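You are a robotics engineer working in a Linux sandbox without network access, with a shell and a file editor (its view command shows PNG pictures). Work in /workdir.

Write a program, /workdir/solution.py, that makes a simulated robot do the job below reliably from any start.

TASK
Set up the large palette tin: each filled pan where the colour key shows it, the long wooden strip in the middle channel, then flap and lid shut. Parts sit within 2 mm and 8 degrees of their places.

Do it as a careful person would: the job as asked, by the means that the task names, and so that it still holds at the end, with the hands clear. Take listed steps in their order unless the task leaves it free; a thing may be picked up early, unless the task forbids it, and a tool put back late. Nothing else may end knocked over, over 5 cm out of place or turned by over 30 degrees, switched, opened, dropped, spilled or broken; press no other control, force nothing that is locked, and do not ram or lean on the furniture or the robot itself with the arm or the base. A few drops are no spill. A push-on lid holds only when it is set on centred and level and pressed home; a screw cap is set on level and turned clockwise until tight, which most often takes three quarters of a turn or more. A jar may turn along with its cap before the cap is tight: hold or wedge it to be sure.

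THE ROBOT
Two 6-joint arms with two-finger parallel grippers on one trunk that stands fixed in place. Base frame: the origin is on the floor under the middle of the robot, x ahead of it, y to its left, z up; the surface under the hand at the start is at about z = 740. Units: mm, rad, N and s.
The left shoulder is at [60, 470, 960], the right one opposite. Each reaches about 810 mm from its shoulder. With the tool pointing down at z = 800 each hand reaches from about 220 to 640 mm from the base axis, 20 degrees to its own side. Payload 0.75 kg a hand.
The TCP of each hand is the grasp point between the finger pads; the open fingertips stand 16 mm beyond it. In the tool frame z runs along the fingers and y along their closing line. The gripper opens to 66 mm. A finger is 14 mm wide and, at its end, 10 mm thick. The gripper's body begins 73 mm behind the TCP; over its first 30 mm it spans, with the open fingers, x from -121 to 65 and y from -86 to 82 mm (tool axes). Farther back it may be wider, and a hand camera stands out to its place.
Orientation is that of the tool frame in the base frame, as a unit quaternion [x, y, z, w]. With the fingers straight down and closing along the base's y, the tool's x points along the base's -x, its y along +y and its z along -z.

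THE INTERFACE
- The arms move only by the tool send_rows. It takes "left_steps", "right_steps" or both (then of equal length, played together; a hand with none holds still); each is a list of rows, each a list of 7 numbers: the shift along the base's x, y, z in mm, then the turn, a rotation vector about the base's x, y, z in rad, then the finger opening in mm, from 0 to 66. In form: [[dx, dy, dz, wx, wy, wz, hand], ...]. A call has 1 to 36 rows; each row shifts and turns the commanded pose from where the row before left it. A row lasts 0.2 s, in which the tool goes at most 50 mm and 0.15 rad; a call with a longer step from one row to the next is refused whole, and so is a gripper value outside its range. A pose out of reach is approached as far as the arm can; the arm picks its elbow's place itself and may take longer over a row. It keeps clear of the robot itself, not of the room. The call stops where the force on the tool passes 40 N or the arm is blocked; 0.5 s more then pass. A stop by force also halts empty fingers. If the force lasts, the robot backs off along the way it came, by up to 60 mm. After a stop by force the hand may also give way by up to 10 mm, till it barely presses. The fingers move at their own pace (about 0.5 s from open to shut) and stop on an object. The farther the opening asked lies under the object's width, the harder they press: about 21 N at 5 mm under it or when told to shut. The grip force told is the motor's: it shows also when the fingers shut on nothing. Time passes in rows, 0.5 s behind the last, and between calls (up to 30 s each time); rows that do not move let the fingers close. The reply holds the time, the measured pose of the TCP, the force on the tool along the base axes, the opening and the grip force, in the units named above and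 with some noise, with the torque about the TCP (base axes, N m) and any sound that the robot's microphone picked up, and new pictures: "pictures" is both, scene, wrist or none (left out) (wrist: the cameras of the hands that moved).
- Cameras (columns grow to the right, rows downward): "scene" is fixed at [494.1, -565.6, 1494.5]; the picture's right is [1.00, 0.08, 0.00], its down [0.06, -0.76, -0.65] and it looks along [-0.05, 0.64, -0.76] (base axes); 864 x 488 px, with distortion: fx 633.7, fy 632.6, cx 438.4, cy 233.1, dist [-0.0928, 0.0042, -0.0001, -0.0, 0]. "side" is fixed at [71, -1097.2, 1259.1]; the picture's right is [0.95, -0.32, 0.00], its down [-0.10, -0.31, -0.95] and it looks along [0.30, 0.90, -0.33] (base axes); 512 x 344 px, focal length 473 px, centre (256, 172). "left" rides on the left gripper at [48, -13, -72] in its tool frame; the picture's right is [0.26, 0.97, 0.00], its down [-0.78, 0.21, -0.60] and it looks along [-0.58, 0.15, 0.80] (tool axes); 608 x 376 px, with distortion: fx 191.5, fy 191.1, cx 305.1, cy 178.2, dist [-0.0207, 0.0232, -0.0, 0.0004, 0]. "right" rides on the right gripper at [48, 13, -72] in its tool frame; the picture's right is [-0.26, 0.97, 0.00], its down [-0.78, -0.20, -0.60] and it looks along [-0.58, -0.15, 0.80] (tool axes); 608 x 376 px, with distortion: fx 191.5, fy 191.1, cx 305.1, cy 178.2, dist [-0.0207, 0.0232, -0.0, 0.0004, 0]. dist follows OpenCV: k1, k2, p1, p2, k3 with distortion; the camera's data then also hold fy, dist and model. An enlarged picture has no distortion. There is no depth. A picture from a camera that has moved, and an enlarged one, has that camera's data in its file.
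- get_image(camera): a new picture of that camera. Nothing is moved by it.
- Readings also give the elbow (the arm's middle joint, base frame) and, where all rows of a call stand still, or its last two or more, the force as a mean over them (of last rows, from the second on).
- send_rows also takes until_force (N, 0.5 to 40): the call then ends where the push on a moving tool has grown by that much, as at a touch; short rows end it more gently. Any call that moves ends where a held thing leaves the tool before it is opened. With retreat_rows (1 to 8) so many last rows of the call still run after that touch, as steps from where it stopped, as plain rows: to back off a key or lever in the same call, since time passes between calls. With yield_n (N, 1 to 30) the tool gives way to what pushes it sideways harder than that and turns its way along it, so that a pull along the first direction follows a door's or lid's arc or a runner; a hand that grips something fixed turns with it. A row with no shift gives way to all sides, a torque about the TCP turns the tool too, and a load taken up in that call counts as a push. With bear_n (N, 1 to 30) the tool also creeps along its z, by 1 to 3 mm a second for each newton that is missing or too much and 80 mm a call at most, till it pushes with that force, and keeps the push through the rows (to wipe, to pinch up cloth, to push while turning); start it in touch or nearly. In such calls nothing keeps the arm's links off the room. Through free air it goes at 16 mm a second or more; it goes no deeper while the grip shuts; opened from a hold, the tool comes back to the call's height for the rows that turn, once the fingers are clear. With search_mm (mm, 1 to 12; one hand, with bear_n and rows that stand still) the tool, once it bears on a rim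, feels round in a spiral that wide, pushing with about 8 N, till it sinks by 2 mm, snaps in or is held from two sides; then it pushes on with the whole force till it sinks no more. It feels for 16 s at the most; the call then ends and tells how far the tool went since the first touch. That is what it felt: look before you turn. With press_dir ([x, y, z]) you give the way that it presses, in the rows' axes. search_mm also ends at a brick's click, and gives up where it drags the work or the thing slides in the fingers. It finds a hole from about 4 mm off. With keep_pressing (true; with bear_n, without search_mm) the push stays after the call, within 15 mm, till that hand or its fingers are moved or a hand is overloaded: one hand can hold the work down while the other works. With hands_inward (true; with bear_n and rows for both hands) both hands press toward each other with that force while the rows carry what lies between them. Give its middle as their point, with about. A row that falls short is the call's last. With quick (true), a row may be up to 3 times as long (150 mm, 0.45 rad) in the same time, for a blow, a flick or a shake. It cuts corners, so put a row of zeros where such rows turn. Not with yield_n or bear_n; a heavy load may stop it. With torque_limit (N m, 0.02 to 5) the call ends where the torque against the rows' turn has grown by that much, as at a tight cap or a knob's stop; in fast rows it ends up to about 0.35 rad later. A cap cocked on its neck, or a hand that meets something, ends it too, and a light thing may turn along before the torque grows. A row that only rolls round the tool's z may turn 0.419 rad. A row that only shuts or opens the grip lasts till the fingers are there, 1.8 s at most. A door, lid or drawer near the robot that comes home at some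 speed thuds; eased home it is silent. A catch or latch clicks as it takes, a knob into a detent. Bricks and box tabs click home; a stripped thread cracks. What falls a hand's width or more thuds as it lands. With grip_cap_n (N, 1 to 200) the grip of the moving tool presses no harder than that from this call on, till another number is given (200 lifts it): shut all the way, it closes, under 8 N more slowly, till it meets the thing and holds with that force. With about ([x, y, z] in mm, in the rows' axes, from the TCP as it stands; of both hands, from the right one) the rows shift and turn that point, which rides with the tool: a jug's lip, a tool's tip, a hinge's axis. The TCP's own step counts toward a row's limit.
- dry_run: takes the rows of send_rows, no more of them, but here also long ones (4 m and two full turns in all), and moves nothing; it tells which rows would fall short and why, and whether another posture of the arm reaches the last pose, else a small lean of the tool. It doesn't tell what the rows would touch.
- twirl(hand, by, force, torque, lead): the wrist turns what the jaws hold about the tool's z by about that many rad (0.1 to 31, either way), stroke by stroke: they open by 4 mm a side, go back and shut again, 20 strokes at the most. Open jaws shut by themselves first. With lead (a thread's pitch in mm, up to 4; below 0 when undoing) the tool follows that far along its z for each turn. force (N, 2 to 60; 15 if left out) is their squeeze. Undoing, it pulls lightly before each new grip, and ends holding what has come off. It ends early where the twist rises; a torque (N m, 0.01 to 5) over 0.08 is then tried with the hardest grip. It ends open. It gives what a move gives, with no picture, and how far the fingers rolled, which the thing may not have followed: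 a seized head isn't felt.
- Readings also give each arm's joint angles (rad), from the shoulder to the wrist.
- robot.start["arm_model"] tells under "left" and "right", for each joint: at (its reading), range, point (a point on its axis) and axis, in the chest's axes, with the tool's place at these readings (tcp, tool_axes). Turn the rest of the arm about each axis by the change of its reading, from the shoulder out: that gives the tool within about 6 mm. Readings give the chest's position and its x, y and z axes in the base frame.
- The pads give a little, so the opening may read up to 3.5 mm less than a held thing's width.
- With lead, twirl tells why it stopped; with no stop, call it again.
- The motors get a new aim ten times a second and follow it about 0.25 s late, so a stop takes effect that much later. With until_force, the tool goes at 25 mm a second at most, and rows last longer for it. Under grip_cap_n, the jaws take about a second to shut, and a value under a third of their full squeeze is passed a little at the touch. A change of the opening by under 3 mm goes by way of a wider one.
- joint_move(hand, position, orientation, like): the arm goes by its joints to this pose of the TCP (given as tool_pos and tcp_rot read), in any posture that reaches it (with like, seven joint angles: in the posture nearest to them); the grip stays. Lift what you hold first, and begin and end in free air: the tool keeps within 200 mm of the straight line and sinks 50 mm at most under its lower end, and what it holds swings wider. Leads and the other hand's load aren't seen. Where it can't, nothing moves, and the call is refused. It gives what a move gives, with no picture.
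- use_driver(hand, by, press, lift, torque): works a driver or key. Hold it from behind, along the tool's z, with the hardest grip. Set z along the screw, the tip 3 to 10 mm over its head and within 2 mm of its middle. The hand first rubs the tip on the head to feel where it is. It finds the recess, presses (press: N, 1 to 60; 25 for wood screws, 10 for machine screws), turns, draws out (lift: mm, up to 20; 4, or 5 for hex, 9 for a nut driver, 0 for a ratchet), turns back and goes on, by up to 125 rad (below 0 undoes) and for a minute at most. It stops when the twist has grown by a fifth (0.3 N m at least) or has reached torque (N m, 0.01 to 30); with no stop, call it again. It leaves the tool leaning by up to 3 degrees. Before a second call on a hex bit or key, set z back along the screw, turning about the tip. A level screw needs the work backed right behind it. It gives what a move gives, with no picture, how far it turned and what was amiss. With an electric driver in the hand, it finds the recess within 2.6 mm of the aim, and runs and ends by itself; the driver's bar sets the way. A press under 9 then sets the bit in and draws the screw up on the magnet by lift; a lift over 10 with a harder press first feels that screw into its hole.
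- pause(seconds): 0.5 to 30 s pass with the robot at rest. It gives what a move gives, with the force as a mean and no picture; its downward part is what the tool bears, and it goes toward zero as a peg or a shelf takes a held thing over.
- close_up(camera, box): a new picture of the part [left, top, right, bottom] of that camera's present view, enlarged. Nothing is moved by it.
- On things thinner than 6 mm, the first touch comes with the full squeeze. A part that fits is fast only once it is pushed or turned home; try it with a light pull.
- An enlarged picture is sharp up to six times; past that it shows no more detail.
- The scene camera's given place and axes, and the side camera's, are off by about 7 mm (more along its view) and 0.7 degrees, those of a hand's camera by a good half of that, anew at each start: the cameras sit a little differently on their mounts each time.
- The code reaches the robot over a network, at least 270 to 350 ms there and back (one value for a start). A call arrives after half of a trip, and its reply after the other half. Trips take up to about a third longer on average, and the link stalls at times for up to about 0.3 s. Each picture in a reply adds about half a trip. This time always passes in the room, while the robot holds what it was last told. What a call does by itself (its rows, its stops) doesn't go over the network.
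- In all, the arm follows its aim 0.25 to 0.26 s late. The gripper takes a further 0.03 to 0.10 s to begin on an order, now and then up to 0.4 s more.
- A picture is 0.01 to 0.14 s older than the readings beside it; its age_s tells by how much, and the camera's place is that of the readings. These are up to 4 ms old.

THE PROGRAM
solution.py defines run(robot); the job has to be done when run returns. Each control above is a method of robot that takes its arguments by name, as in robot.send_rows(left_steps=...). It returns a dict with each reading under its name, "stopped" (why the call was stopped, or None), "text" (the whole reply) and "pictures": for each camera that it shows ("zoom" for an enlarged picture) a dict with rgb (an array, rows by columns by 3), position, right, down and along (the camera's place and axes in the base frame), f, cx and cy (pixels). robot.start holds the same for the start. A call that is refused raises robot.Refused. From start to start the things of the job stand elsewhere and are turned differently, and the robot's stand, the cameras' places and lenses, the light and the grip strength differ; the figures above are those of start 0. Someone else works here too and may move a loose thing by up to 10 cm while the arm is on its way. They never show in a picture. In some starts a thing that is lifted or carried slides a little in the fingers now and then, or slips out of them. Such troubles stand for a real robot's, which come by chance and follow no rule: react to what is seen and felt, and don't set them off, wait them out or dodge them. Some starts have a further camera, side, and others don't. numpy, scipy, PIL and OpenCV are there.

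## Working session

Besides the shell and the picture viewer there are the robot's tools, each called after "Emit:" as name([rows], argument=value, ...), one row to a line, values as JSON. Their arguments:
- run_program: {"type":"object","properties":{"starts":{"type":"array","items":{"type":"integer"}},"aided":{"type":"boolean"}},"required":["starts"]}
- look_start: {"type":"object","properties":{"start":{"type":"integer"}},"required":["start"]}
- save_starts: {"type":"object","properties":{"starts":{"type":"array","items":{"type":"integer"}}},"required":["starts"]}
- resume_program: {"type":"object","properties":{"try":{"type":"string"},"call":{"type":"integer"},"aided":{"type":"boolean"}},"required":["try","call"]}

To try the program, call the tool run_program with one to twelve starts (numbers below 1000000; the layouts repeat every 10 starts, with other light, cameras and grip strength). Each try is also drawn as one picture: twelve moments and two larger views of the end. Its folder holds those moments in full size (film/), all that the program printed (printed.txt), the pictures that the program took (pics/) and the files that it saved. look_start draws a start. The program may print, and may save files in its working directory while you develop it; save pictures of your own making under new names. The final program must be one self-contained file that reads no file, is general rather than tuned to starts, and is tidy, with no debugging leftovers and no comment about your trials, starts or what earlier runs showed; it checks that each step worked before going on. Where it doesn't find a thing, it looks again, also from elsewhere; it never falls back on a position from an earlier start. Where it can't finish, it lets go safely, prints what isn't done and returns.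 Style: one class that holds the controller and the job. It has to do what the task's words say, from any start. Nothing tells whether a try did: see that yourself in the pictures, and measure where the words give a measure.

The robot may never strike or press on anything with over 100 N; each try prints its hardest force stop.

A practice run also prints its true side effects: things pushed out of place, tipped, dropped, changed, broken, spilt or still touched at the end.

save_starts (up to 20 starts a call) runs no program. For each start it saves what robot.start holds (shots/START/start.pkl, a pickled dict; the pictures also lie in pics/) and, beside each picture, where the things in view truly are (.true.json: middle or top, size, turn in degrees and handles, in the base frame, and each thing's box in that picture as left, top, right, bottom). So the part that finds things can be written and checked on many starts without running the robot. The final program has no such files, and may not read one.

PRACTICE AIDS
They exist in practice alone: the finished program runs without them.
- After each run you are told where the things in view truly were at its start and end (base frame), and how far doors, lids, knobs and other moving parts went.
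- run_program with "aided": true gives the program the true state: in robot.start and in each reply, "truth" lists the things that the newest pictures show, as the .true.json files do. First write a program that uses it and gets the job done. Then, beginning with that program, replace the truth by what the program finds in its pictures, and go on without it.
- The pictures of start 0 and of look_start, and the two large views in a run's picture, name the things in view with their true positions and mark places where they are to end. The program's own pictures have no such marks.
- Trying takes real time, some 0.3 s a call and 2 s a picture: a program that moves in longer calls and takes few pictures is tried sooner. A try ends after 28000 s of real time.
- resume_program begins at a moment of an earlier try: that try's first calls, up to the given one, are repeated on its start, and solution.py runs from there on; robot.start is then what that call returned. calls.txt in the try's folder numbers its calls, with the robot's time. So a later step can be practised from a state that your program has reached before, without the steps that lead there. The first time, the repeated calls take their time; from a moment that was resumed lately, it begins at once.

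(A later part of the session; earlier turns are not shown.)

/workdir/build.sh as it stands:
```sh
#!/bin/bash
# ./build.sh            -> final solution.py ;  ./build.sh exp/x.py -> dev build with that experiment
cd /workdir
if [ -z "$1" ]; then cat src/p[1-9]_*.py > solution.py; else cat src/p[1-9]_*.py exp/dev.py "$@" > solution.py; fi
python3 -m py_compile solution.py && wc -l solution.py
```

```bash
cd /workdir && cat src/p6_plan.py src/p7_handling.py
```

```text
    # ---- Planning ---------------------------------------------------------------------------------

    def seat(self, place):
        """The pose of a part in its place."""
        return self.tin() @ SEATS[place]

    def strain(self, hand, t, gap, boxes, margin):
        """How awkward it is for a hand to come down to a pose from above; infinite if it can't."""
        q = self.motors_for(hand, t)
        if not (in_range(q) and self.reachable(hand, shifted(t, (0, 0, CROSSING - t[2, 3])))
                and self.room_clear(t, gap, LOW_BODY)
                and all(self.things_clear(shifted(t, (0, 0, z)), gap, boxes, margin) for z in (0, 14, 30))):
            return np.inf
        return awkwardness(q) + 3 * (not self.room_clear(t, gap))

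    def release_height(self, load, at, boxes):
        """How near to its seat a part can be brought before the fingers would meet the tin or what is in it."""
        t = at @ inverse(load.hold)
        return next((z for z in np.arange(0.6, 14, 0.6)
                     if self.things_clear(shifted(t, (0, 0, z)), load.width + 5, boxes, 0.8)), 14.0)

    def picks(self, thing, at, final, boxes):
        """The ways in which either hand can lift a part from a pose, the plainest first."""
        if separation([room_over(at, thing.half, 8)], boxes) < -1.5:
            return
        for way, hand, source in product(grips(thing.half, final), HANDS, both_ways(at)):
            name = (thing.place, hand, way.width, way.lean)
            if self.attempts[name] >= 3:
                continue
            for gap, margin, extra in ((way.width + 12, 2, 0), (way.width + 6, 0.8, 1.5)):
                cost = self.strain(hand, source @ inverse(way.hold), gap, boxes, margin)
                if cost < np.inf:
                    yield SimpleNamespace(hand=hand, way=way, source=source, gap=gap, name=name,
                                          cost=way.cost + cost + extra + self.attempts[name])
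                    break

    def best_move(self, picks, target, boxes, seating):
        """The plainest of these picks that can put the part down at the target, or None."""
        best, (opening, margin) = None, (5, 0.5) if seating else (12, 4)
        for pick in picks:
            if best is not None and pick.way.cost + 0.1 * seating > best.cost:
                break
            for end in both_ways(target):
                t = end @ inverse(pick.way.hold)
                if not self.reachable(pick.hand, t):
                    continue
                drop = self.release_height(pick.way, end, boxes) if seating else 0
                cost = pick.cost + drop / 6 + self.strain(pick.hand, shifted(t, (0, 0, drop)),
                                                          pick.way.width + opening, boxes, margin)
                tin_in_view = abs(apply(inverse(self.tin()) @ t, (35, 0, 0))[1]) < 83
                cost += 1.2 * (seating and not tin_in_view)
                if cost < (np.inf if best is None else best.cost):
                    best = SimpleNamespace(**{**vars(pick), "cost": cost}, target=end, seating=seating,
                                           action=self.transfer)
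        return best

    def seating_move(self, thing, at=None):
        """How a part can go straight into its place, from where it lies or from a pose, with the flap open."""
        angle, self.angle["flap"] = self.angle["flap"], 0.0
        boxes = self.obstacles(without=thing)
        self.angle["flap"] = angle
        picks = self.picks(thing, thing.pose if at is None else at, True, boxes)
        return self.best_move(picks, self.seat(thing.place), boxes, True)

    def room_round(self, points):
        """How far the bare table reaches round these points."""
        room = GROUND_CELL * cv2.distanceTransform(self.bare.astype(np.uint8), cv2.DIST_L2, 3)
        return sample(room, (np.atleast_2d(points)[None, :, :2] - GROUND[0, 0, :2]) / GROUND_CELL)[0]

    def free_spots(self, thing):
        """Poses on the bare table, clear of the open tin and the other parts, that a part may be left at."""
        tin, points = self.tin(), GROUND[::4, ::4].reshape(-1, 3)
        boxes = [part_box(other.pose, other.half) for other in self.loose if other is not thing]
        boxes.append((tin, np.array([-150, -90, 0]), np.array([160, 90, PART_HEIGHT])))
        room = self.room_round(points)
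        reach = np.max([np.linalg.norm(points - shoulder, axis=1) for shoulder in self.shoulder.values()], axis=0)
        detour = np.linalg.norm(points - tin[:3, 3], axis=1) + np.linalg.norm(points - thing.pose[:3, 3], axis=1)
        for index in np.argsort(reach + 0.3 * detour - 2 * np.minimum(room, 36)):
            for yaw in np.radians((0, 90, 45, 135, 22, 68, 112, 158)) if room[index] > 20 else ():
                t = flat_pose(*points[index], yaw_of(tin) + yaw)
                if (separation([part_box(t, thing.half)], boxes) > 14
                        and self.room_round(apply(t, RIMS[thing.half])).min() > 11):
                    yield t

    def relay_move(self, thing):
        """How a part can be moved to a spot from where it can go into its place, or else nearer to one."""
        boxes = self.obstacles(without=thing)
        picks, moves = list(islice(self.picks(thing, thing.pose, False, boxes), 30)), []
        for index, spot in enumerate(islice(self.free_spots(thing), 500) if picks else ()):
            move = self.best_move(picks, spot, boxes, False)
            if move is not None:
                onward = self.seating_move(thing, spot)
                move.cost += 20 + index / 100 if onward is None else onward.cost
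                moves.append(move)
                if sum(move.cost < 20 for move in moves) >= 8 or len(moves) > 40:
                    break
        return min(moves, key=lambda move: move.cost, default=None)

    def touch(self, point, shift, turn, boxes):
        """The plainest way to set shut fingertips on a point and to shift and turn it, or None.

        They keep their hold on it only while they lean by less than half a right angle.
        """
        best, motion = None, pose(rz(turn), point + shift) @ pose(position=-point)
        for lean, heading, hand in product((0, 0.12, -0.12, 0.25, -0.25, 0.4, 0.55, 0.68, 0.73), range(16), HANDS):
            if best is not None and 4 * lean ** 2 > best.cost:
                break
            axes, name = tool_axes(yaw_of(self.tin()) + heading * np.pi / 8, lean), (hand, heading, lean)
            first = pose(axes, point - axes @ (FINGERTIP + (np.sign(lean) * PAD_HALF_WIDTH, 0, 0)))
            cost = 4 * lean ** 2 + 0.2 * self.attempts[name] + self.strain(hand, first, 0, boxes, 0.5)
            if cost < (np.inf if best is None else best.cost) and self.strain(hand, motion @ first, 0, boxes, -4) < 9:
                best = SimpleNamespace(hand=hand, first=first, last=motion @ first, cost=cost, name=name,
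                                       action=self.drag)
        return best

    def dragging(self, thing, shift, turn=0.0):
        """How a part can be drawn along under the fingertips: by its middle, or by an end if that is hard to reach."""
        boxes, highest = self.obstacles(without=thing), corners(part_box(thing.pose, thing.half))[:, 2].max()
        points = apply(thing.pose, [(share * thing.half[0], 0, PART_HEIGHT) for share in (0, 0.5, -0.5)])
        points[:, 2] = (points[:, 2] + highest) / 2
        moves = [self.touch(points[0], shift, turn, boxes)]
        if on_table(thing.pose) and (moves[0] is None or moves[0].cost > 4):
            moves += [self.touch(point, shift, turn, boxes) for point in points[1:]]
        return min(filter(None, moves), key=lambda move: move.cost, default=None)

    def homing_move(self, thing, within=8):
        """How a part that lies in the tin this near to its place can be drawn off the ribs into it."""
        off = self.off_seat(thing)
        if not self.in_tin(thing.pose) or np.hypot(*off[:2, 3]) > within:
            return None
        way = self.tin()[:3, :3] @ np.r_[off[:2, 2] * thing.half - off[:2, 3], 0]
        return self.dragging(thing, unit(way) * min(np.linalg.norm(way) + 4, 24), -1.3 * yaw_of(off))

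    def freeing_move(self, thing):
        """How a part that no hand can pick up can be drawn to where one can."""
        if not on_table(thing.pose):
            return self.homing_move(thing, np.inf)
        boxes, options = self.obstacles(without=thing), []
        if next(self.picks(thing, thing.pose, False, boxes), None) is not None:
            return None
        least = min(3, separation([part_box(thing.pose, thing.half)], boxes))
        for length, angle in product((30, 45, 65, 90), np.arange(16) * np.pi / 8):
            way = rz(angle)[:, 0]
            swept = [part_box(shifted(thing.pose, u * length * way), thing.half) for u in np.linspace(0.2, 1, 5)]
            if separation(swept, boxes) >= least and self.room_round(swept[-1][0][:3, 3] + 10 * way)[0] > 8:
                costs = [pick.cost for pick in islice(self.picks(thing, swept[-1][0], False, boxes), 4)]
                options += [(min(costs) + length / 30, length * way)] if costs else []
        moves = (self.dragging(thing, shift) for _, shift in sorted(options, key=lambda option: option[0]))
        return next(filter(None, moves), None)

    def righting_move(self, thing):
        """How a tumbled part can be tilted so far that it falls a quarter turn toward upright as it is let go.

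        If it can't from where it lies, it is brought within easier reach.
        """
        tumble = max(TUMBLES[thing.half], key=lambda t: t[2, :3] @ thing.pose[2, :3])
        *half, middle = np.abs(tumble[:3, :3]).round() @ (*thing.half, PART_HEIGHT / 2)
        top = shifted(thing.pose @ inverse(tumble), (0, 0, 2 * middle - PART_HEIGHT))
        boxes, spots = self.obstacles(without=thing), list(islice(self.free_spots(thing), 0, 160, 3))
        picks = list(self.picks(SimpleNamespace(half=tuple(half), place=thing.place), top, False, boxes))
        turn = np.array([1.35, 0, 0]) if tumble[2, 2] < -0.5 else 0.85 * np.cross(tumble[:3, 2], UP)
        for share, drop in ((1, 0), (0.88, 22), (0, 0))[::1 + (thing.half == PAN)]:
            tilted, moves = shifted(lying(thing.half, rot(share * turn) @ tumble[:3, :3]), drop * UP), []
            for pick, spot in product(picks, chain(*map(both_ways, spots))):
                way = SimpleNamespace(**{**vars(pick.way), "hold": pick.way.hold @ inverse(pick.source) @ thing.pose})
                cost = pick.cost + self.strain(pick.hand, spot @ tilted @ inverse(way.hold), way.width + 12, boxes, 4)
                if cost < np.inf:
                    moves.append(SimpleNamespace(**{**vars(pick), "way": way, "source": thing.pose, "cost": cost},
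                                                 target=spot @ tilted, seating=False, action=self.transfer))
            if moves:
                return min(moves, key=lambda move: move.cost)
        return None

    # ---- Picking up and putting down --------------------------------------------------------------

    def lower(self, hand, end, height, tolerance):
        """Lower the fingertips to a pose from a hover this high over it. Returns whether the arm went freely."""
        return (self.settle(hand, shifted(end, (0, 0, height)), FINGERTIP, (tolerance, 2.0))
                and self.sink(hand, FINGERTIP, self.too_high(hand, end)))

    def reach_down(self, hand, end, height, tolerance):
        """Lower the fingertips all the way to a pose. Returns whether nothing held them up."""
        free = self.lower(hand, end, height, tolerance)
        if free and 1 < self.too_high(hand, end) < 4:
            free = self.sink(hand, FINGERTIP, self.too_high(hand, end))
        return free and self.too_high(hand, end) < 1.8

    def too_high(self, hand, end):
        return (apply(self.tool(hand), FINGERTIP) - apply(end, FINGERTIP))[2]

    def rise(self, hand, gap=None):
        """Go straight up, slowly at first; once the fingers are clear they may open to a gap."""
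        t = self.tool(hand)
        heights = np.r_[3, 7, 12, np.linspace(18, over(t)[2, 3] - t[2, 3], 3)]
        gaps = [self.gap[hand]] * 4 + [gap or self.gap[hand]] * 2
        return self.follow(hand, [self.motors_for(hand, shifted(t, (0, 0, z))) for z in heights], 2, gaps)

    def refit(self, hand, thing, at):
        """The pose of a part that should lie near a pose, from a close picture; None if it isn't there."""
        view = self.view_of(hand, square(shifted(at, (0, 0, 6)), thing.half[0] + 14, thing.half[1] + 14))
        tilt, boxes = 0.004 if on_table(at) else 0.02, self.obstacles(without=thing)
        fit = best_fit((fit_part([view], thing.half, shifted(at, (x, y, 0)), (6, 6, 0.1, tilt, tilt, 0.15),
                                 (4, 2.5, 1.2), boxes) for x, y in product((0, -4, 4), repeat=2)), at)
        fit = fit_part([view], thing.half, fit.pose, (2, 2, 0.3, tilt, tilt, 0.05), (1.2, 0.6, 0.6), boxes)
        return fit.pose if fit.count >= 30 and resembles(view, fit, thing) else None

    def holding(self, hand):
        return abs(self.reading[hand + "_finger_gap"] - (self.held[hand].width - 1.5)) < 3.5

    def pick(self, thing, move):
        """Lift a part. Returns whether the hand holds it."""
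        hand, hold = move.hand, move.way.hold
        self.gap[hand] = move.gap
        source = self.refit(hand, thing, move.source) if self.travel(hand, over(move.source @ inverse(hold))) else None
        if source is None:
            return False
        thing.pose, t = source, source @ inverse(hold)
        if self.strain(hand, t, move.gap, self.obstacles(without=thing), -1.5) == np.inf:
            return False
        if not self.reach_down(hand, t, 13, (move.gap - move.way.width) / 7):
            self.rise(hand)
            return False
        thing.hold, thing.width = inverse(self.tool(hand)) @ source, move.way.width
        thing.hold[1, 3] = hold[1, 3]
        self.set_gap(hand, move.way.width - 7)
        self.held[hand] = thing
        self.forget(thing)
        return self.rise(hand) and self.holding(hand)

    def forget(self, thing):
        self.loose = [other for other in self.loose if other is not thing]
        self.seated.pop(thing.place, None)

    def check_hold(self, hand):
        """Measure how the hand holds its part."""
        thing, tool = self.held[hand], self.tool(hand)
        top = tool @ thing.hold @ pose(position=(0, 0, PART_HEIGHT))
        view = self.view_of(hand, square(top, thing.half[0] + 8, thing.half[1] + 8), margin=0)
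        fit = (fit_held_pan if thing.half == PAN else fit_held_strip)(view, tool, thing)
        if fit.share > 0.55:
            thing.hold = inverse(tool) @ fit.pose

    def tin_near(self, hand, place):
        """The tin's pose, from a close picture round a place in it; None if it doesn't show there."""
        thing = self.held[hand]
        view = self.view_of(hand, square(shifted(self.seat(place), (0, 0, 12)), 65, 55 + 0.6 * thing.half[1]))
        cover(view, corners(part_box(self.tool(hand) @ thing.hold, thing.half)), 1.5)
        return self.see_tin(view)

    def let_go(self, hand, opening):
        """Open the fingers by so much more than the part's width, and go up."""
        thing, self.held[hand] = self.held[hand], None
        thing.pose = self.tool(hand) @ thing.hold
        self.set_gap(hand, thing.width + opening)
        self.rise(hand, 50)

    def put_down(self, hand, spot):
        """Leave the held part on the table, if it can be brought there."""
        thing = self.held[hand]
        if self.travel(hand, over(spot @ inverse(thing.hold))) and self.holding(hand):
            self.check_hold(hand)
            if self.lower(hand, shifted(spot, (0, 0, 1)) @ inverse(thing.hold), 8, 3) and self.holding(hand):
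                self.let_go(hand, 10)

    def put_aside(self, hand):
        """Leave the held part wherever there is room, or note where it has left the hand."""
        thing, boxes = self.held[hand], self.obstacles()
        spots = (end for spot in self.free_spots(thing) for end in both_ways(spot)
                 if self.strain(hand, end @ inverse(thing.hold), thing.width + 10, boxes, 3) < 4)
        for spot in chain(islice(spots, 0, 60, 15), [thing.pose]) if self.holding(hand) else ():
            self.put_down(hand, spot)
            if self.held[hand] is None or not self.holding(hand):
                break
        if self.held[hand] is not None:
            self.let_go(hand, 10)

    def put_in(self, hand, local):
        """Let the held part down at a pose in the tin's frame, once pictures show that it hovers right over it."""
        def aim(height):
            return shifted(tin @ local, (0, 0, height)) @ inverse(thing.hold)

        def miss():
            return np.abs(apply(self.tool(hand) @ thing.hold, ends) - apply(tin @ local, ends))[:, :2].max()

        def drop():
            return self.release_height(thing, local, self.tin_boxes() + [TIN_RIBS]) + SPARE

        thing, tin, blind = self.held[hand], self.tin(), False
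        ends, tolerance = [(0, s * thing.half[1], 0) for s in (-1, 1)], 1.2 if thing.half == PAN else 0.7
        for attempt in range(9):
            close, hover = attempt > 0 and miss() < 7, max(14, drop() + 3)
            if not self.reachable(hand, aim(hover)):
                return
            there = (self.settle(hand, aim(hover), apply(thing.hold, ends), (0.7 * tolerance, 2.0)) if close
                     else self.travel(hand, aim(hover + 10)))
            if not (there and self.holding(hand)):
                return
            seen = self.tin_near(hand, thing.place)
            if seen is None and not blind:
                close, point = False, self.seat(thing.place)[:3, 3]
                blind = self.look_from(hand, point, 150, yaw_of(self.tool(hand) @ pose(ry(np.pi))), 0.3)
                seen = self.tin_near(hand, thing.place)
                if seen is None:
                    self.find_tin(hand)
                    seen, blind = self.tin(), False
            tin = tin if seen is None else seen
            self.check_hold(hand)
            if close and miss() < tolerance * (0.9 + attempt / 10):
                height = drop()
                if self.sink(hand, thing.hold[:3, 3], max(0, self.too_high(hand, aim(height)))) and self.holding(hand):
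                    self.let_go(hand, 5 if height > 5 else 8)
                return

    def transfer(self, thing, move):
        """Pick a part up and put it where the move says, or else aside."""
        local = inverse(self.tin()) @ move.target
        if self.pick(thing, move):
            if move.seating:
                self.put_in(move.hand, local)
            else:
                self.put_down(move.hand, move.target)
        if self.held[move.hand] is not None:
            self.put_aside(move.hand)

    def press(self, touch, depth=PRESS):
        """Press shut fingertips down and draw them along, as a touch says. A stretched arm is sent deeper."""
        hand = touch.hand
        depth *= max(1.0, np.hypot(*(touch.first[:3, 3] - self.shoulder[hand])[:2]) / 500) ** 2
        first, last = shifted(touch.first, -depth * UP), shifted(touch.last, -depth * UP)
        self.gap[hand] = 0
        if self.travel(hand, over(touch.first)):
            if self.lower(hand, first, depth + 6, 2):
                step = max(1.5, np.linalg.norm((last - first)[:3, 3]) / 12)
                self.follow(hand, [self.motors_for(hand, t) for t in self.line(hand, first, last, step)], 2)
            self.rise(hand, 50)

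    def drag(self, thing, move):
        """Draw a part along under the fingertips."""
        if on_table(thing.pose):
            self.gap[move.hand] = 0
            seen = self.refit(move.hand, thing, thing.pose) if self.travel(move.hand, over(move.first)) else None
            if seen is None:
                return
            shift, thing.pose = (seen - thing.pose)[:3, 3], seen
            move.first, move.last = shifted(move.first, shift), shifted(move.last, shift)
        self.press(move)
        thing.pose = move.last @ inverse(move.first) @ thing.pose
```

```bash
cd /workdir && cat src/p8_leaves.py src/p9_job.py; cat exp/dev.py exp/y7.py; cat lg.sh
```

```text
    # ---- The flap and the lid ---------------------------------------------------------------------

    def leaf_plan(self, name, hand, steps):
        """A hand's way through these steps (leaf's angle, pose in the tin's frame, gap), with its cost.

        None if the arm can't follow them, or if the hand would touch anything but the leaf.
        """
        tin, other = self.tin(), "lid" if name == "flap" else "flap"
        fixed = moved(tin, (TIN_BODY, self.leaf_box(other))) + [part_box(t.pose, t.half) for t in self.loose]
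        path = np.array([self.motors_for(hand, tin @ local) for _, local, _ in steps])
        if len(path) < 2 or not in_range(path) or np.abs(np.diff(path, axis=0)).max() > 0.7:
            return None
        for angle, local, gap in steps:
            if not (self.room_clear(tin @ local, gap, LOW_BODY + 4) and self.things_clear(tin @ local, gap, fixed, 0.5)
                    and body_clear(local, [self.leaf_box(name, angle)])):
                return None
        return SimpleNamespace(hand=hand, steps=steps, cost=max(awkwardness(q) for q in path))

    def best_leaf_plan(self, name, ways, steps_of):
        """The plainest plan among these ways to handle a leaf."""
        best = None
        for way in ways:
            way.name = (name, self.angle[name] == 0, way.side, way.radius)
            way.cost += self.attempts[way.name]
        for way in sorted(ways, key=lambda way: way.cost):
            if best is not None and way.cost >= best.cost:
                break
            steps = steps_of(way)
            for plan in filter(None, (self.leaf_plan(name, hand, steps) for hand in HANDS)):
                if best is None or plan.cost + way.cost < best.cost:
                    best, plan.cost, plan.way = plan, plan.cost + way.cost, way
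        if best is None:
            raise RuntimeError(f"neither hand can swing the {name}")
        return best

    def straddling(self, name, end):
        """The plan to swing a leaf to an angle, its side edge lying on the lower of the open fingers.

        From lying open, the leaf has room under it for a fingertip alone. So the hand leans far, and crowds
        the edge as it goes, lest that creep off.
        """
        raising = self.angle[name] == 0

        def steps_of(way):
            steps, depth = [], 26.0
            for angle in np.linspace(self.angle[name], end, round(abs(end - self.angle[name]) / 0.1) + 2):
                resting = 1 if raising else min(1, abs(angle - np.pi / 2) / 0.45)
                while depth > 5:
                    t, gap = straddle(name, way, angle, depth, 56 * raising, resting)
                    fingers = finger_boxes(t, gap)
                    if (gap <= OPEN and min(corners(box)[:, 2].min() for box in fingers[:2]) > 1
                            and separation(fingers, [TIN_BODY]) > 1.5):
                        steps.append((angle, shifted(t, (0, -way.side * 8 * angle * raising, 0)), gap))
                        break
                    depth -= 0.6 if depth < 14 else 2
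            return steps

        leans = (0.76, 0.68, 0.6) if raising else (0.58, 0.5, 0.7)
        ways = [SimpleNamespace(side=side, radius=radius, flip=flip, roll=roll,
                                axis=unit((np.tan(skew), -side * np.sin(lean), -np.cos(lean))),
                                cost=abs(radius - 70) / 40 + 2 * (1 - roll) + 2 * abs(skew) + 8 * abs(lean - leans[0]))
                for side, radius, flip, roll, skew, lean in product(
                    (1, -1), (70, 82, 56, 42), (1, -1), (1, 0.7), (0, 0.2, -0.2, 0.4, -0.4), leans)]
        return self.best_leaf_plan(name, ways, steps_of)

    def pinching(self):
        """The plan to raise the lid by its side wall, for it lies too low to get a finger under it."""
        def steps_of(way):
            return [(u * UPRIGHT, pinch(way, u * UPRIGHT, way.first + u * (way.last - way.first)), 16)
                    for u in np.linspace(0, 1, 18)]

        ways = [SimpleNamespace(side=side, radius=radius, heading=heading, first=first, last=last, lean=lean,
                                cost=abs(radius - 80) / 15 + 2 * abs(first - 0.1) + 2 * abs(last - 1.3) + 5 * lean)
                for side, radius, heading, first, last, lean in product(
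                    (1, -1), (80, 62, 45), (0, np.pi), (0.1, 0.3, 0.5), (1.3, 1.15, 0.95, 0.8), (0, 0.15, 0.3))]
        return self.best_leaf_plan("lid", ways, steps_of)

    def approach(self, plan, offset):
        """Take a hand to where its plan starts, but for an offset, and check the tin's place from there.

        Returns whether it got there and the tin still stands where the plan has it.
        """
        tin, (_, first, _) = self.tin(), plan.steps[0]
        self.attempts[plan.way.name] += 1
        if not self.travel(plan.hand, shifted(tin @ first, offset)):
            return False
        view = self.view_of(plan.hand, square(self.tool(plan.hand) @ pose(position=FINGERTIP), 90, 110))
        self.see_tin(view)
        return np.linalg.norm((self.tin() @ first - tin @ first)[:3, 3]) < 8

    def play(self, plan, gaps):
        """Take the hand through a plan's steps, with or without their gaps."""
        path = [self.motors_for(plan.hand, self.tin() @ local) for _, local, _ in plan.steps]
        return self.follow(plan.hand, path, 3, [gap for _, _, gap in plan.steps] if gaps else ())

    def withdraw(self, hand):
        """Draw the fingers back along their length, off a leaf."""
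        self.go(hand, self.tool(hand) @ pose(position=(0, 0, -45)), step=6)

    def raise_leaf(self, name):
        """Stand a leaf up: the flap on a finger, the lid in a pinch so light that it can turn. Returns the hand."""
        plan = self.pinching() if name == "lid" else self.straddling(name, UPRIGHT)
        hand, (_, first, gap) = plan.hand, plan.steps[0]
        aside = self.tin()[:3, 1] * 9 * plan.way.side * (name == "flap")
        self.gap[hand] = gap
        if self.approach(plan, aside + 36 * UP):
            if self.reach_down(hand, shifted(self.tin() @ first, aside), 12, 1.5):
                if name == "flap":
                    self.go(hand, self.tin() @ first, step=3)
                else:
                    self.set_gap(hand, 0, grip_cap_n=2)
                self.play(plan, gaps=False)
                self.set_gap(hand, OPEN if name == "flap" else 22, grip_cap_n=200)
                self.angle[name] = UPRIGHT
            self.withdraw(hand)
        return hand

    def lower_leaf(self, name, end):
        """Ease a standing leaf to an angle between the open fingers. Returns the hand."""
        plan = self.straddling(name, end)
        hand, first, last = plan.hand, plan.steps[0][1], plan.steps[-1][1]
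        self.gap[hand] = 56
        if self.approach(plan, -58 * (self.tin() @ first)[:3, 2]) and self.go(hand, self.tin() @ first, step=8):
            self.play(plan, gaps=True)
            self.angle[name] = end
            if end == UPRIGHT:
                self.set_gap(hand, 40)
                self.withdraw(hand)
            else:
                self.go(hand, self.tin() @ shifted(last, (0, 14 * plan.way.side, -6 * (end > 0))), step=1.5)
                self.rise(hand)
        return hand

    def leaf_angle(self, view, tin, name):
        """A leaf's angle, as a view along its hinge shows it."""
        edges = LEAF_EDGES[name, 0.0]
        if share_met(view, tin, edges[np.abs(edges[:, 0, 0]) > 60]) > 0.4:
            return 0.0
        if name == "flap" and share_met(view, tin, LEAF_EDGES[name, SHUT]) > share_met(view, tin, self.tray_edges()):
            return SHUT
        return standing_angle(view, tin, name)

    def see_leaf(self, hand, name):
        """Note where the tin is and at what angle a leaf is. A lid that hides the flap from all sides is shut."""
        self.angle[name], tin = UPRIGHT, self.tin()
        middle = tin @ pose(position=(0.3 * LEAVES[name].hinge[0], 0, 30))
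        bearing = self.bearing(hand, middle[:3, 3])
        along = bearing + wrap(yaw_of(tin) + np.pi / 2 - bearing, np.pi)
        for distance, turn in ((310, 0), (380, 0.3), (380, -0.3)):
            if self.look_from(hand, middle[:3, 3] + 20 * rz(along)[:, 0], distance, along + turn, 0.35):
                view = self.view_of(hand, square(middle, 0.45 * distance, 0.35 * distance), margin=3)
                seen = self.see_tin(view, search=True)
                if seen is not None:
                    self.angle[name] = self.leaf_angle(view, seen, name)
                    return
        if name == "flap":
            raise RuntimeError("the flap could not be made out")
        self.angle[name] = SHUT

    def set_leaf(self, name, goal):
        """Bring a leaf to lie open, to stand or to lie shut."""
        for _ in range(8):
            if abs(self.angle[name] - goal) < 0.4:
                return
            if self.angle[name] == SHUT:
                break
            hand = self.raise_leaf(name) if self.angle[name] == 0 else self.lower_leaf(name, goal)
            if name == "lid" and self.clicked:
                self.angle[name] = SHUT
            else:
                self.see_leaf(hand, name)
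        raise RuntimeError(f"the {name} could not be swung")

    def press_lid(self):
        """Press the shut lid home near its free edge, and harder as long as its catch hasn't been heard."""
        point = apply(self.tin() @ swing("lid", SHUT), (LEAVES["lid"].high[0] - 28, 0, LEAVES["lid"].low[2]))
        touch = self.touch(point, np.zeros(3), 0.0, [])
        for depth in (PRESS, 2 * PRESS, 3 * PRESS) if touch else ():
            self.press(touch, depth)
            if self.clicked:
                return
        raise RuntimeError("the lid's catch was not heard to take")

    # ---- The job ----------------------------------------------------------------------------------

    def due(self):
        """The known parts whose turn it is: the pans, and the strip once they are all in."""
        pans_in = all(place in self.seated for place in self.key)
        return [thing for thing in self.loose if thing.place is not None and self.attempts[thing.place] < 20
                and (thing.half == PAN or pans_in)]

    def under_flap(self, thing):
        _, low, high = self.leaf_box("flap", 0)
        return on_table(thing.pose) and separation([part_box(thing.pose, thing.half)],
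                                                   [(self.tin(), low * (1, 1, 0), high)]) < 6

    def next_move(self):
        """The next part to handle and its move, or None. What lies astray in the tin comes first."""
        fallen = [thing for thing in self.due() if tumbled(thing.pose)]
        due = [thing for thing in self.due() if not tumbled(thing.pose)]
        astray = [thing for thing in due if not on_table(thing.pose)]
        in_the_open = [thing for thing in due if not self.under_flap(thing)]
        waiting = [part_box(thing.pose, thing.half) for thing in in_the_open if thing.half == PAN]
        in_the_way = [thing for thing in self.loose if thing.half == STRIP and self.attempts[thing.place] < 3
                      and waiting and separation([part_box(thing.pose, STRIP)], waiting) < 14]
        for things, plan in ((astray, self.homing_move), (astray, self.seating_move), (astray, self.relay_move),
                             (astray, self.freeing_move), (fallen, self.righting_move), (due, self.seating_move),
                             (due, self.relay_move), (in_the_way, self.relay_move),
                             (in_the_open + in_the_way, self.freeing_move)):
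            moves = []
            for thing in things:
                move = plan(thing)
                if move is not None:
                    moves.append((thing, move))
                    if move.cost < 2.5:
                        break
            if moves:
                return min(moves, key=lambda pair: pair[1].cost)
        return None

    def carry_out(self, thing, move):
        """Make a move, and see where the part has come to lie. If it takes many, something unseen may be in the way."""
        self.attempts.update((thing.place, move.name))
        move.action(thing, move)
        self.follow_up(move.hand, thing)
        if thing.place not in self.seated and self.attempts[thing.place] % 4 == 0:
            self.survey()

    def follow_up(self, hand, thing):
        """Find a part where it should be, or else wherever it is."""
        self.forget(thing)
        local, inside = apply(inverse(self.tin()), thing.pose[:3, 3]), self.in_tin(thing.pose)
        found = self.locate(hand, thing, thing.pose[:3, 3])
        if inside and not found:
            self.find_tin(hand)
            found = self.locate(hand, thing, apply(self.tin(), local))
        if not found:
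            self.survey()
            self.search_for(thing)

    def search_for(self, thing):
        """Look closely for a missing part: at white things on the table, in the tin and on its leaves."""
        on_tin = apply(self.tin(), list(product((0, -97, 105), (-40, 40), [0])))
        for point in chain(self.white_spots() if thing.half == PAN else (), on_tin):
            if self.known(thing.place) or self.locate(self.nearest(point), thing, point):
                return

    def search_everywhere(self):
        """Look farther out on the table, and on the tin, for the parts that are missing."""
        self.survey(lanes=(260, 90))
        for place in SEATS:
            half = STRIP if place == "strip" else PAN
            self.search_for(SimpleNamespace(place=place, half=half, tint=self.key.get(place, 0), pose=np.eye(4)))

    def clear_under_flap(self):
        """Stand the flap up, move what lies under it out into the open, and lay it back."""
        if all(map(self.known, SEATS)) and not any(map(self.under_flap, self.loose)):
            return
        self.set_leaf("flap", UPRIGHT)
        self.survey()
        for _ in range(12):
            covered = [thing for thing in self.loose if thing.place is not None and self.under_flap(thing)]
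            moves = ((thing, plan(thing)) for plan in (self.relay_move, self.freeing_move) for thing in covered)
            choice = next((pair for pair in moves if pair[1] is not None), None)
            if choice is None:
                break
            self.carry_out(*choice)
        self.set_leaf("flap", 0.0)

    def all_sit(self):
        """Whether every part is in its place, by a fresh look at them all."""
        if len(self.seated) == len(SEATS):
            hand = self.nearest(self.tin()[:3, 3])
            views = self.two_views(hand, apply(self.tin(), (0, 0, 14)), 85)
            for thing in list(self.seated.values()):
                thing.pose = self.seat(thing.place)
                if not views or self.fit_seated(views, thing).share < 0.75:
                    self.follow_up(hand, thing)
        return len(self.seated) == len(SEATS)

    def fill(self):
        """Put the pans and then the strip into the tin."""
        remedies = [self.clear_under_flap, self.search_everywhere] * 3
        while not self.all_sit():
            choice = self.next_move()
            if choice is not None:
                self.carry_out(*choice)
            elif remedies:
                remedies.pop(0)()
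            else:
                raise RuntimeError("some parts could not be found or seated")

    def prepare(self):
        """Calibrate both arms, read the key and find the parts."""
        for hand in HANDS:
            self.anchor(hand, PARKED[hand])
        for hand in HANDS:
            self.calibrate(hand)
        self.read_key()
        self.survey()

    def shut(self):
        """Shut the flap and then the lid."""
        self.set_leaf("flap", SHUT)
        self.clicked = False
        self.set_leaf("lid", SHUT)
        self.press_lid()

    def undone(self):
        """What is still to do, in words."""
        left = [f"pan {place + 1} of the key is not in its place" for place in range(len(SLOTS))
                if place not in self.seated]
        left += [] if "strip" in self.seated else ["the strip is not in its channel"]
        return left + [f"the {name} is not shut" for name in LEAVES if self.angle[name] != SHUT]

    def leave(self):
        """Set down what is held, and take both hands clear."""
        for hand in sorted(HANDS, key=self.parked):
            if self.held[hand] is not None:
                self.put_aside(hand)
            self.set_gap(hand, OPEN, grip_cap_n=200)
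            self.park(hand)

    def work(self):
        """Do the job, or as much of it as can be done, and tell what is left."""
        for steps in ((self.prepare, self.fill, self.shut), (self.leave,)):
            try:
                for step in steps:
                    step()
            except (RuntimeError, self.robot.Refused) as trouble:
                print("Stopped:", trouble)
        print("Not done: " + "; ".join(self.undone()) if self.undone() else "The tin is filled and shut.")


def run(robot):
    PaletteJob(robot).work()


import pickle, time as _time, traceback
np.set_printoptions(precision=1, suppress=True, linewidth=170)
LOG = []
_out = open('dev.txt', 'w')
_print = print
def print(*a): _print(*a, file=_out, flush=True)
_fit_pose = fit_pose


class Spy:
    def __init__(s, robot): s.now = None; s.r = robot; s.start = robot.start; s.Refused = robot.Refused; s.n = 0; s.truth = {}; s.last = None; s.take(robot.start)
    def take(s, r):
        if r.get('truth'): s.now = r['truth']
    def __getattr__(s, k):
        f = getattr(s.r, k)
        def g(**a):
            s.n += 1; r = f(**a); s.take(r); s.last = r
            if r.get('stopped') or 'out of reach' in r['text']: print('  !! call', s.n, k, r.get('stopped'), r['text'][:300].replace('\n', ' | '))
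            snd = [l for l in r['text'].split('\n') if 'sound' in l.lower() or 'heard' in l.lower()]
            if snd: print('  ~ call', s.n, snd)
            return r
        return g


class Dev(PaletteJob):
    def __init__(s, robot):
        super().__init__(Spy(robot))
    def say(s, *a): print(f"[{s.reading['time']:.0f}s #{s.robot.n}]", *a)
    def view_of(s, hand, points, margin=1.5):
        v = super().view_of(hand, points, margin); v.n = s.robot.n
        LOG.append(dict(n=v.n, hand=hand, motors=v.motors, state=s.state.copy(), gap=s.reading[hand + '_finger_gap'], angle=dict(s.angle),
                        seated=list(s.seated), held=s.held[hand] and dict(vars(s.held[hand])), truth=getattr(s.robot, 'now', None), points=np.array(points)))
        return v
    def dump(s):
        pickle.dump(dict(log=LOG, state=s.state, doubt=s.doubt, mount=s.nominal_mount, shoulder=s.shoulder, key=s.key, ground=s.ground.astype(np.float16), bare=s.bare,
                         loose=[vars(t) for t in s.loose], foot=s.card_foot), open('log.pkl', 'wb'))


def run(robot):
    job = DEV(robot)
    try: job.experiment()
    except Exception: print(traceback.format_exc()[-1500:]); _print('EXC')
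    finally: job.dump()


SH = []
_resembles = resembles
def resembles(view, fit, thing):
    SH.append((round(float(fit.share), 2), int(fit.count))); return _resembles(view, fit, thing)
def d6(d): return f"{d[:3, 3]} {rotvec(d) * 57.3}"


class DEV(Dev):
    SHOTS = True
    def carry_out(s, thing, move):
        if hasattr(move, 'way'):
            s.way = move.way
            s.say('MOVE', thing.place, thing.pose[:3, 3], move.hand, 'w', move.way.width, 'lean', move.way.lean, 'x %.0f' % move.way.hold[0, 3], 'gap', move.gap, 'c %.1f' % move.cost, 'seat' if move.seating else move.target[:2, 3])
        else:
            s.say('DRAG', thing.place, thing.pose[:3, 3], move.name, 'c %.1f' % move.cost, (move.last - move.first)[:3, 3])
        super().carry_out(thing, move)
    def pick(s, thing, move):
        ok = super().pick(thing, move)
        if not ok: s.say('  pick failed', s.reading[move.hand + '_finger_gap'])
        return ok
    def refit(s, hand, thing, at):
        r = super().refit(hand, thing, at)
        if r is None: s.say('  refit None', SH[-1:])
        elif np.abs(difference(r, at)[:3]).max() > 3 or SH[-1][0] < 0.8: s.say('  refit', difference(r, at)[:3], SH[-1:])
        return r
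    def reach_down(s, hand, end, *a):
        ok = super().reach_down(hand, end, *a)
        if not ok: s.say('  reach_down failed %.1f' % s.too_high(hand, end))
        return ok
    def settle(s, *a, **k):
        ok = super().settle(*a, **k)
        if not ok: s.say('  settle failed')
        return ok
    def travel(s, hand, end):
        ok = super().travel(hand, end)
        if not ok: s.say('  travel failed', end[:3, 3])
        return ok
    def check_hold(s, hand):
        old = s.held[hand].hold; super().check_hold(hand); d = inverse(old) @ s.held[hand].hold
        if old is s.held[hand].hold: s.say('  hold unseen')
        elif np.abs(d[:3, 3]).max() > 0.7 or np.abs(rotvec(d)).max() > 0.04: s.say('  hold', d6(d))
    def tin_near(s, hand, place):
        r = super().tin_near(hand, place); s.near = r
        if r is None: s.say('  tin not seen', s.tf)
        return r
    def see_tin(s, view, search=False):
        n, old = s.stands, s.stands and s.tin(); r = super().see_tin(view, search)
        if s.stands != n: s.say('  NEW STAND', s.state[-3:] * (1, 1, 57.3), n and difference(s.tin(), old)[:2])
        return r
    def fit_tin(s, *a):
        f = super().fit_tin(*a); s.tf = (round(float(f.share), 2), int(f.count)); return f
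    def two_views(s, *a):
        n = s.robot.n; r = super().two_views(*a)
        if len(r) < 2 or s.robot.n - n > 5: s.say('  two_views', len(r), s.robot.n - n, s.tf)
        return r
    def press(s, touch, depth=PRESS):
        s.say('  press', touch.name, depth); super().press(touch, depth)
    def rise(s, hand, gap=None):
        if s.gap[hand] == 0: s.say('  tip', apply(inverse(s.tin()) @ s.tool(hand), FINGERTIP), s.reading[hand + '_ft_force'])
        return super().rise(hand, gap)
    def find_tin(s, hand):
        s.say('  find_tin', hand); super().find_tin(hand)
    def let_go(s, hand, opening):
        th = s.held[hand]
        if opening < 10:
            d = inverse((s.tin() if s.near is None else s.near) @ SEATS[th.place]) @ s.tool(hand) @ th.hold; d = min(both_ways(d), key=lambda t: -t[0, 0])
            s.say('  release', d6(d))
        super().let_go(hand, opening)
    def put_aside(s, hand):
        s.say('  PUT ASIDE', s.holding(hand)); super().put_aside(hand)
    def locate(s, hand, thing, point):
        r = super().locate(hand, thing, point)
        s.say('  locate', thing.place, r, 'SEATED' if thing.place in s.seated else r and (d6(s.off_seat(thing)) if s.in_tin(thing.pose) else thing.pose[:3, 3]), SH[-1:])
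        return r
    def survey(s, *a, **k):
        super().survey(*a, **k); s.say('SURVEY', len(s.loose), [t.place for t in s.loose], 'foot', s.card_foot, 'dt', [t.place is not None and t.half == PAN and round(float(np.linalg.norm(t.tint - s.key[t.place]))) for t in s.loose])
    def play(s, plan, gaps):
        s.say('LEAF', plan.hand, 'c %.1f' % plan.cost, {k: v if k == 'name' else np.round(v, 2).tolist() for k, v in vars(plan.way).items()}, difference(s.tool(plan.hand), s.tin() @ plan.steps[0][1])[:3], s.reading[plan.hand + '_finger_gap'], 'F', s.reading[plan.hand + '_finger_force'])
        r = super().play(plan, gaps); s.say('   after', s.reading[plan.hand + '_finger_gap'], s.reading[plan.hand + '_finger_force']); s.shot(); return r
    def see_leaf(s, hand, name):
        super().see_leaf(hand, name); s.say('  see_leaf', name, '%.0f' % np.degrees(s.angle[name]), s.tf); s.shot()
    def all_sit(s):
        n = len(s.seated); r = super().all_sit()
        if n == 15: s.say('ALL_SIT', r); s.shot()
        return r
    def shot(s):
        if s.SHOTS:
            r = s.robot.close_up(camera='scene', box=[250, 90, 630, 370]); s.say('   shot', [(t.get('now'), t['centre'], t.get('yaw')) for t in r.get('truth') or [] if 'tin' in t['name']])
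    def experiment(s):
        s.work(); s.shot(); s.say('DONE')
#!/bin/bash
# condensed dev log
for f in runs/$1*/dev.txt; do echo "== $f"; cut -c1-${2:-170} $f | grep -v "release\|  tip\|shot\|MOVE [0-9].*seat\|SEATED \[(0.[89]\|SEATED \[(1.0\|LEAF\|after\|find_tin\|press (\|MOVE.*\]$\|locate [0-9]* True \[.*740. \]" | grep -v "hold \[.\{0,2\}[01]\.. .\{0,2\}[01]\.. .\{0,2\}[01]\.[0-9 ]\] \[.\{0,2\}[0-3]\.. .\{0,2\}[0-3]\.. "; done
```

```bash
cd /workdir && cp -r src src_v8 && ./build.sh exp/y7.py
```

```text
2397 solution.py
```

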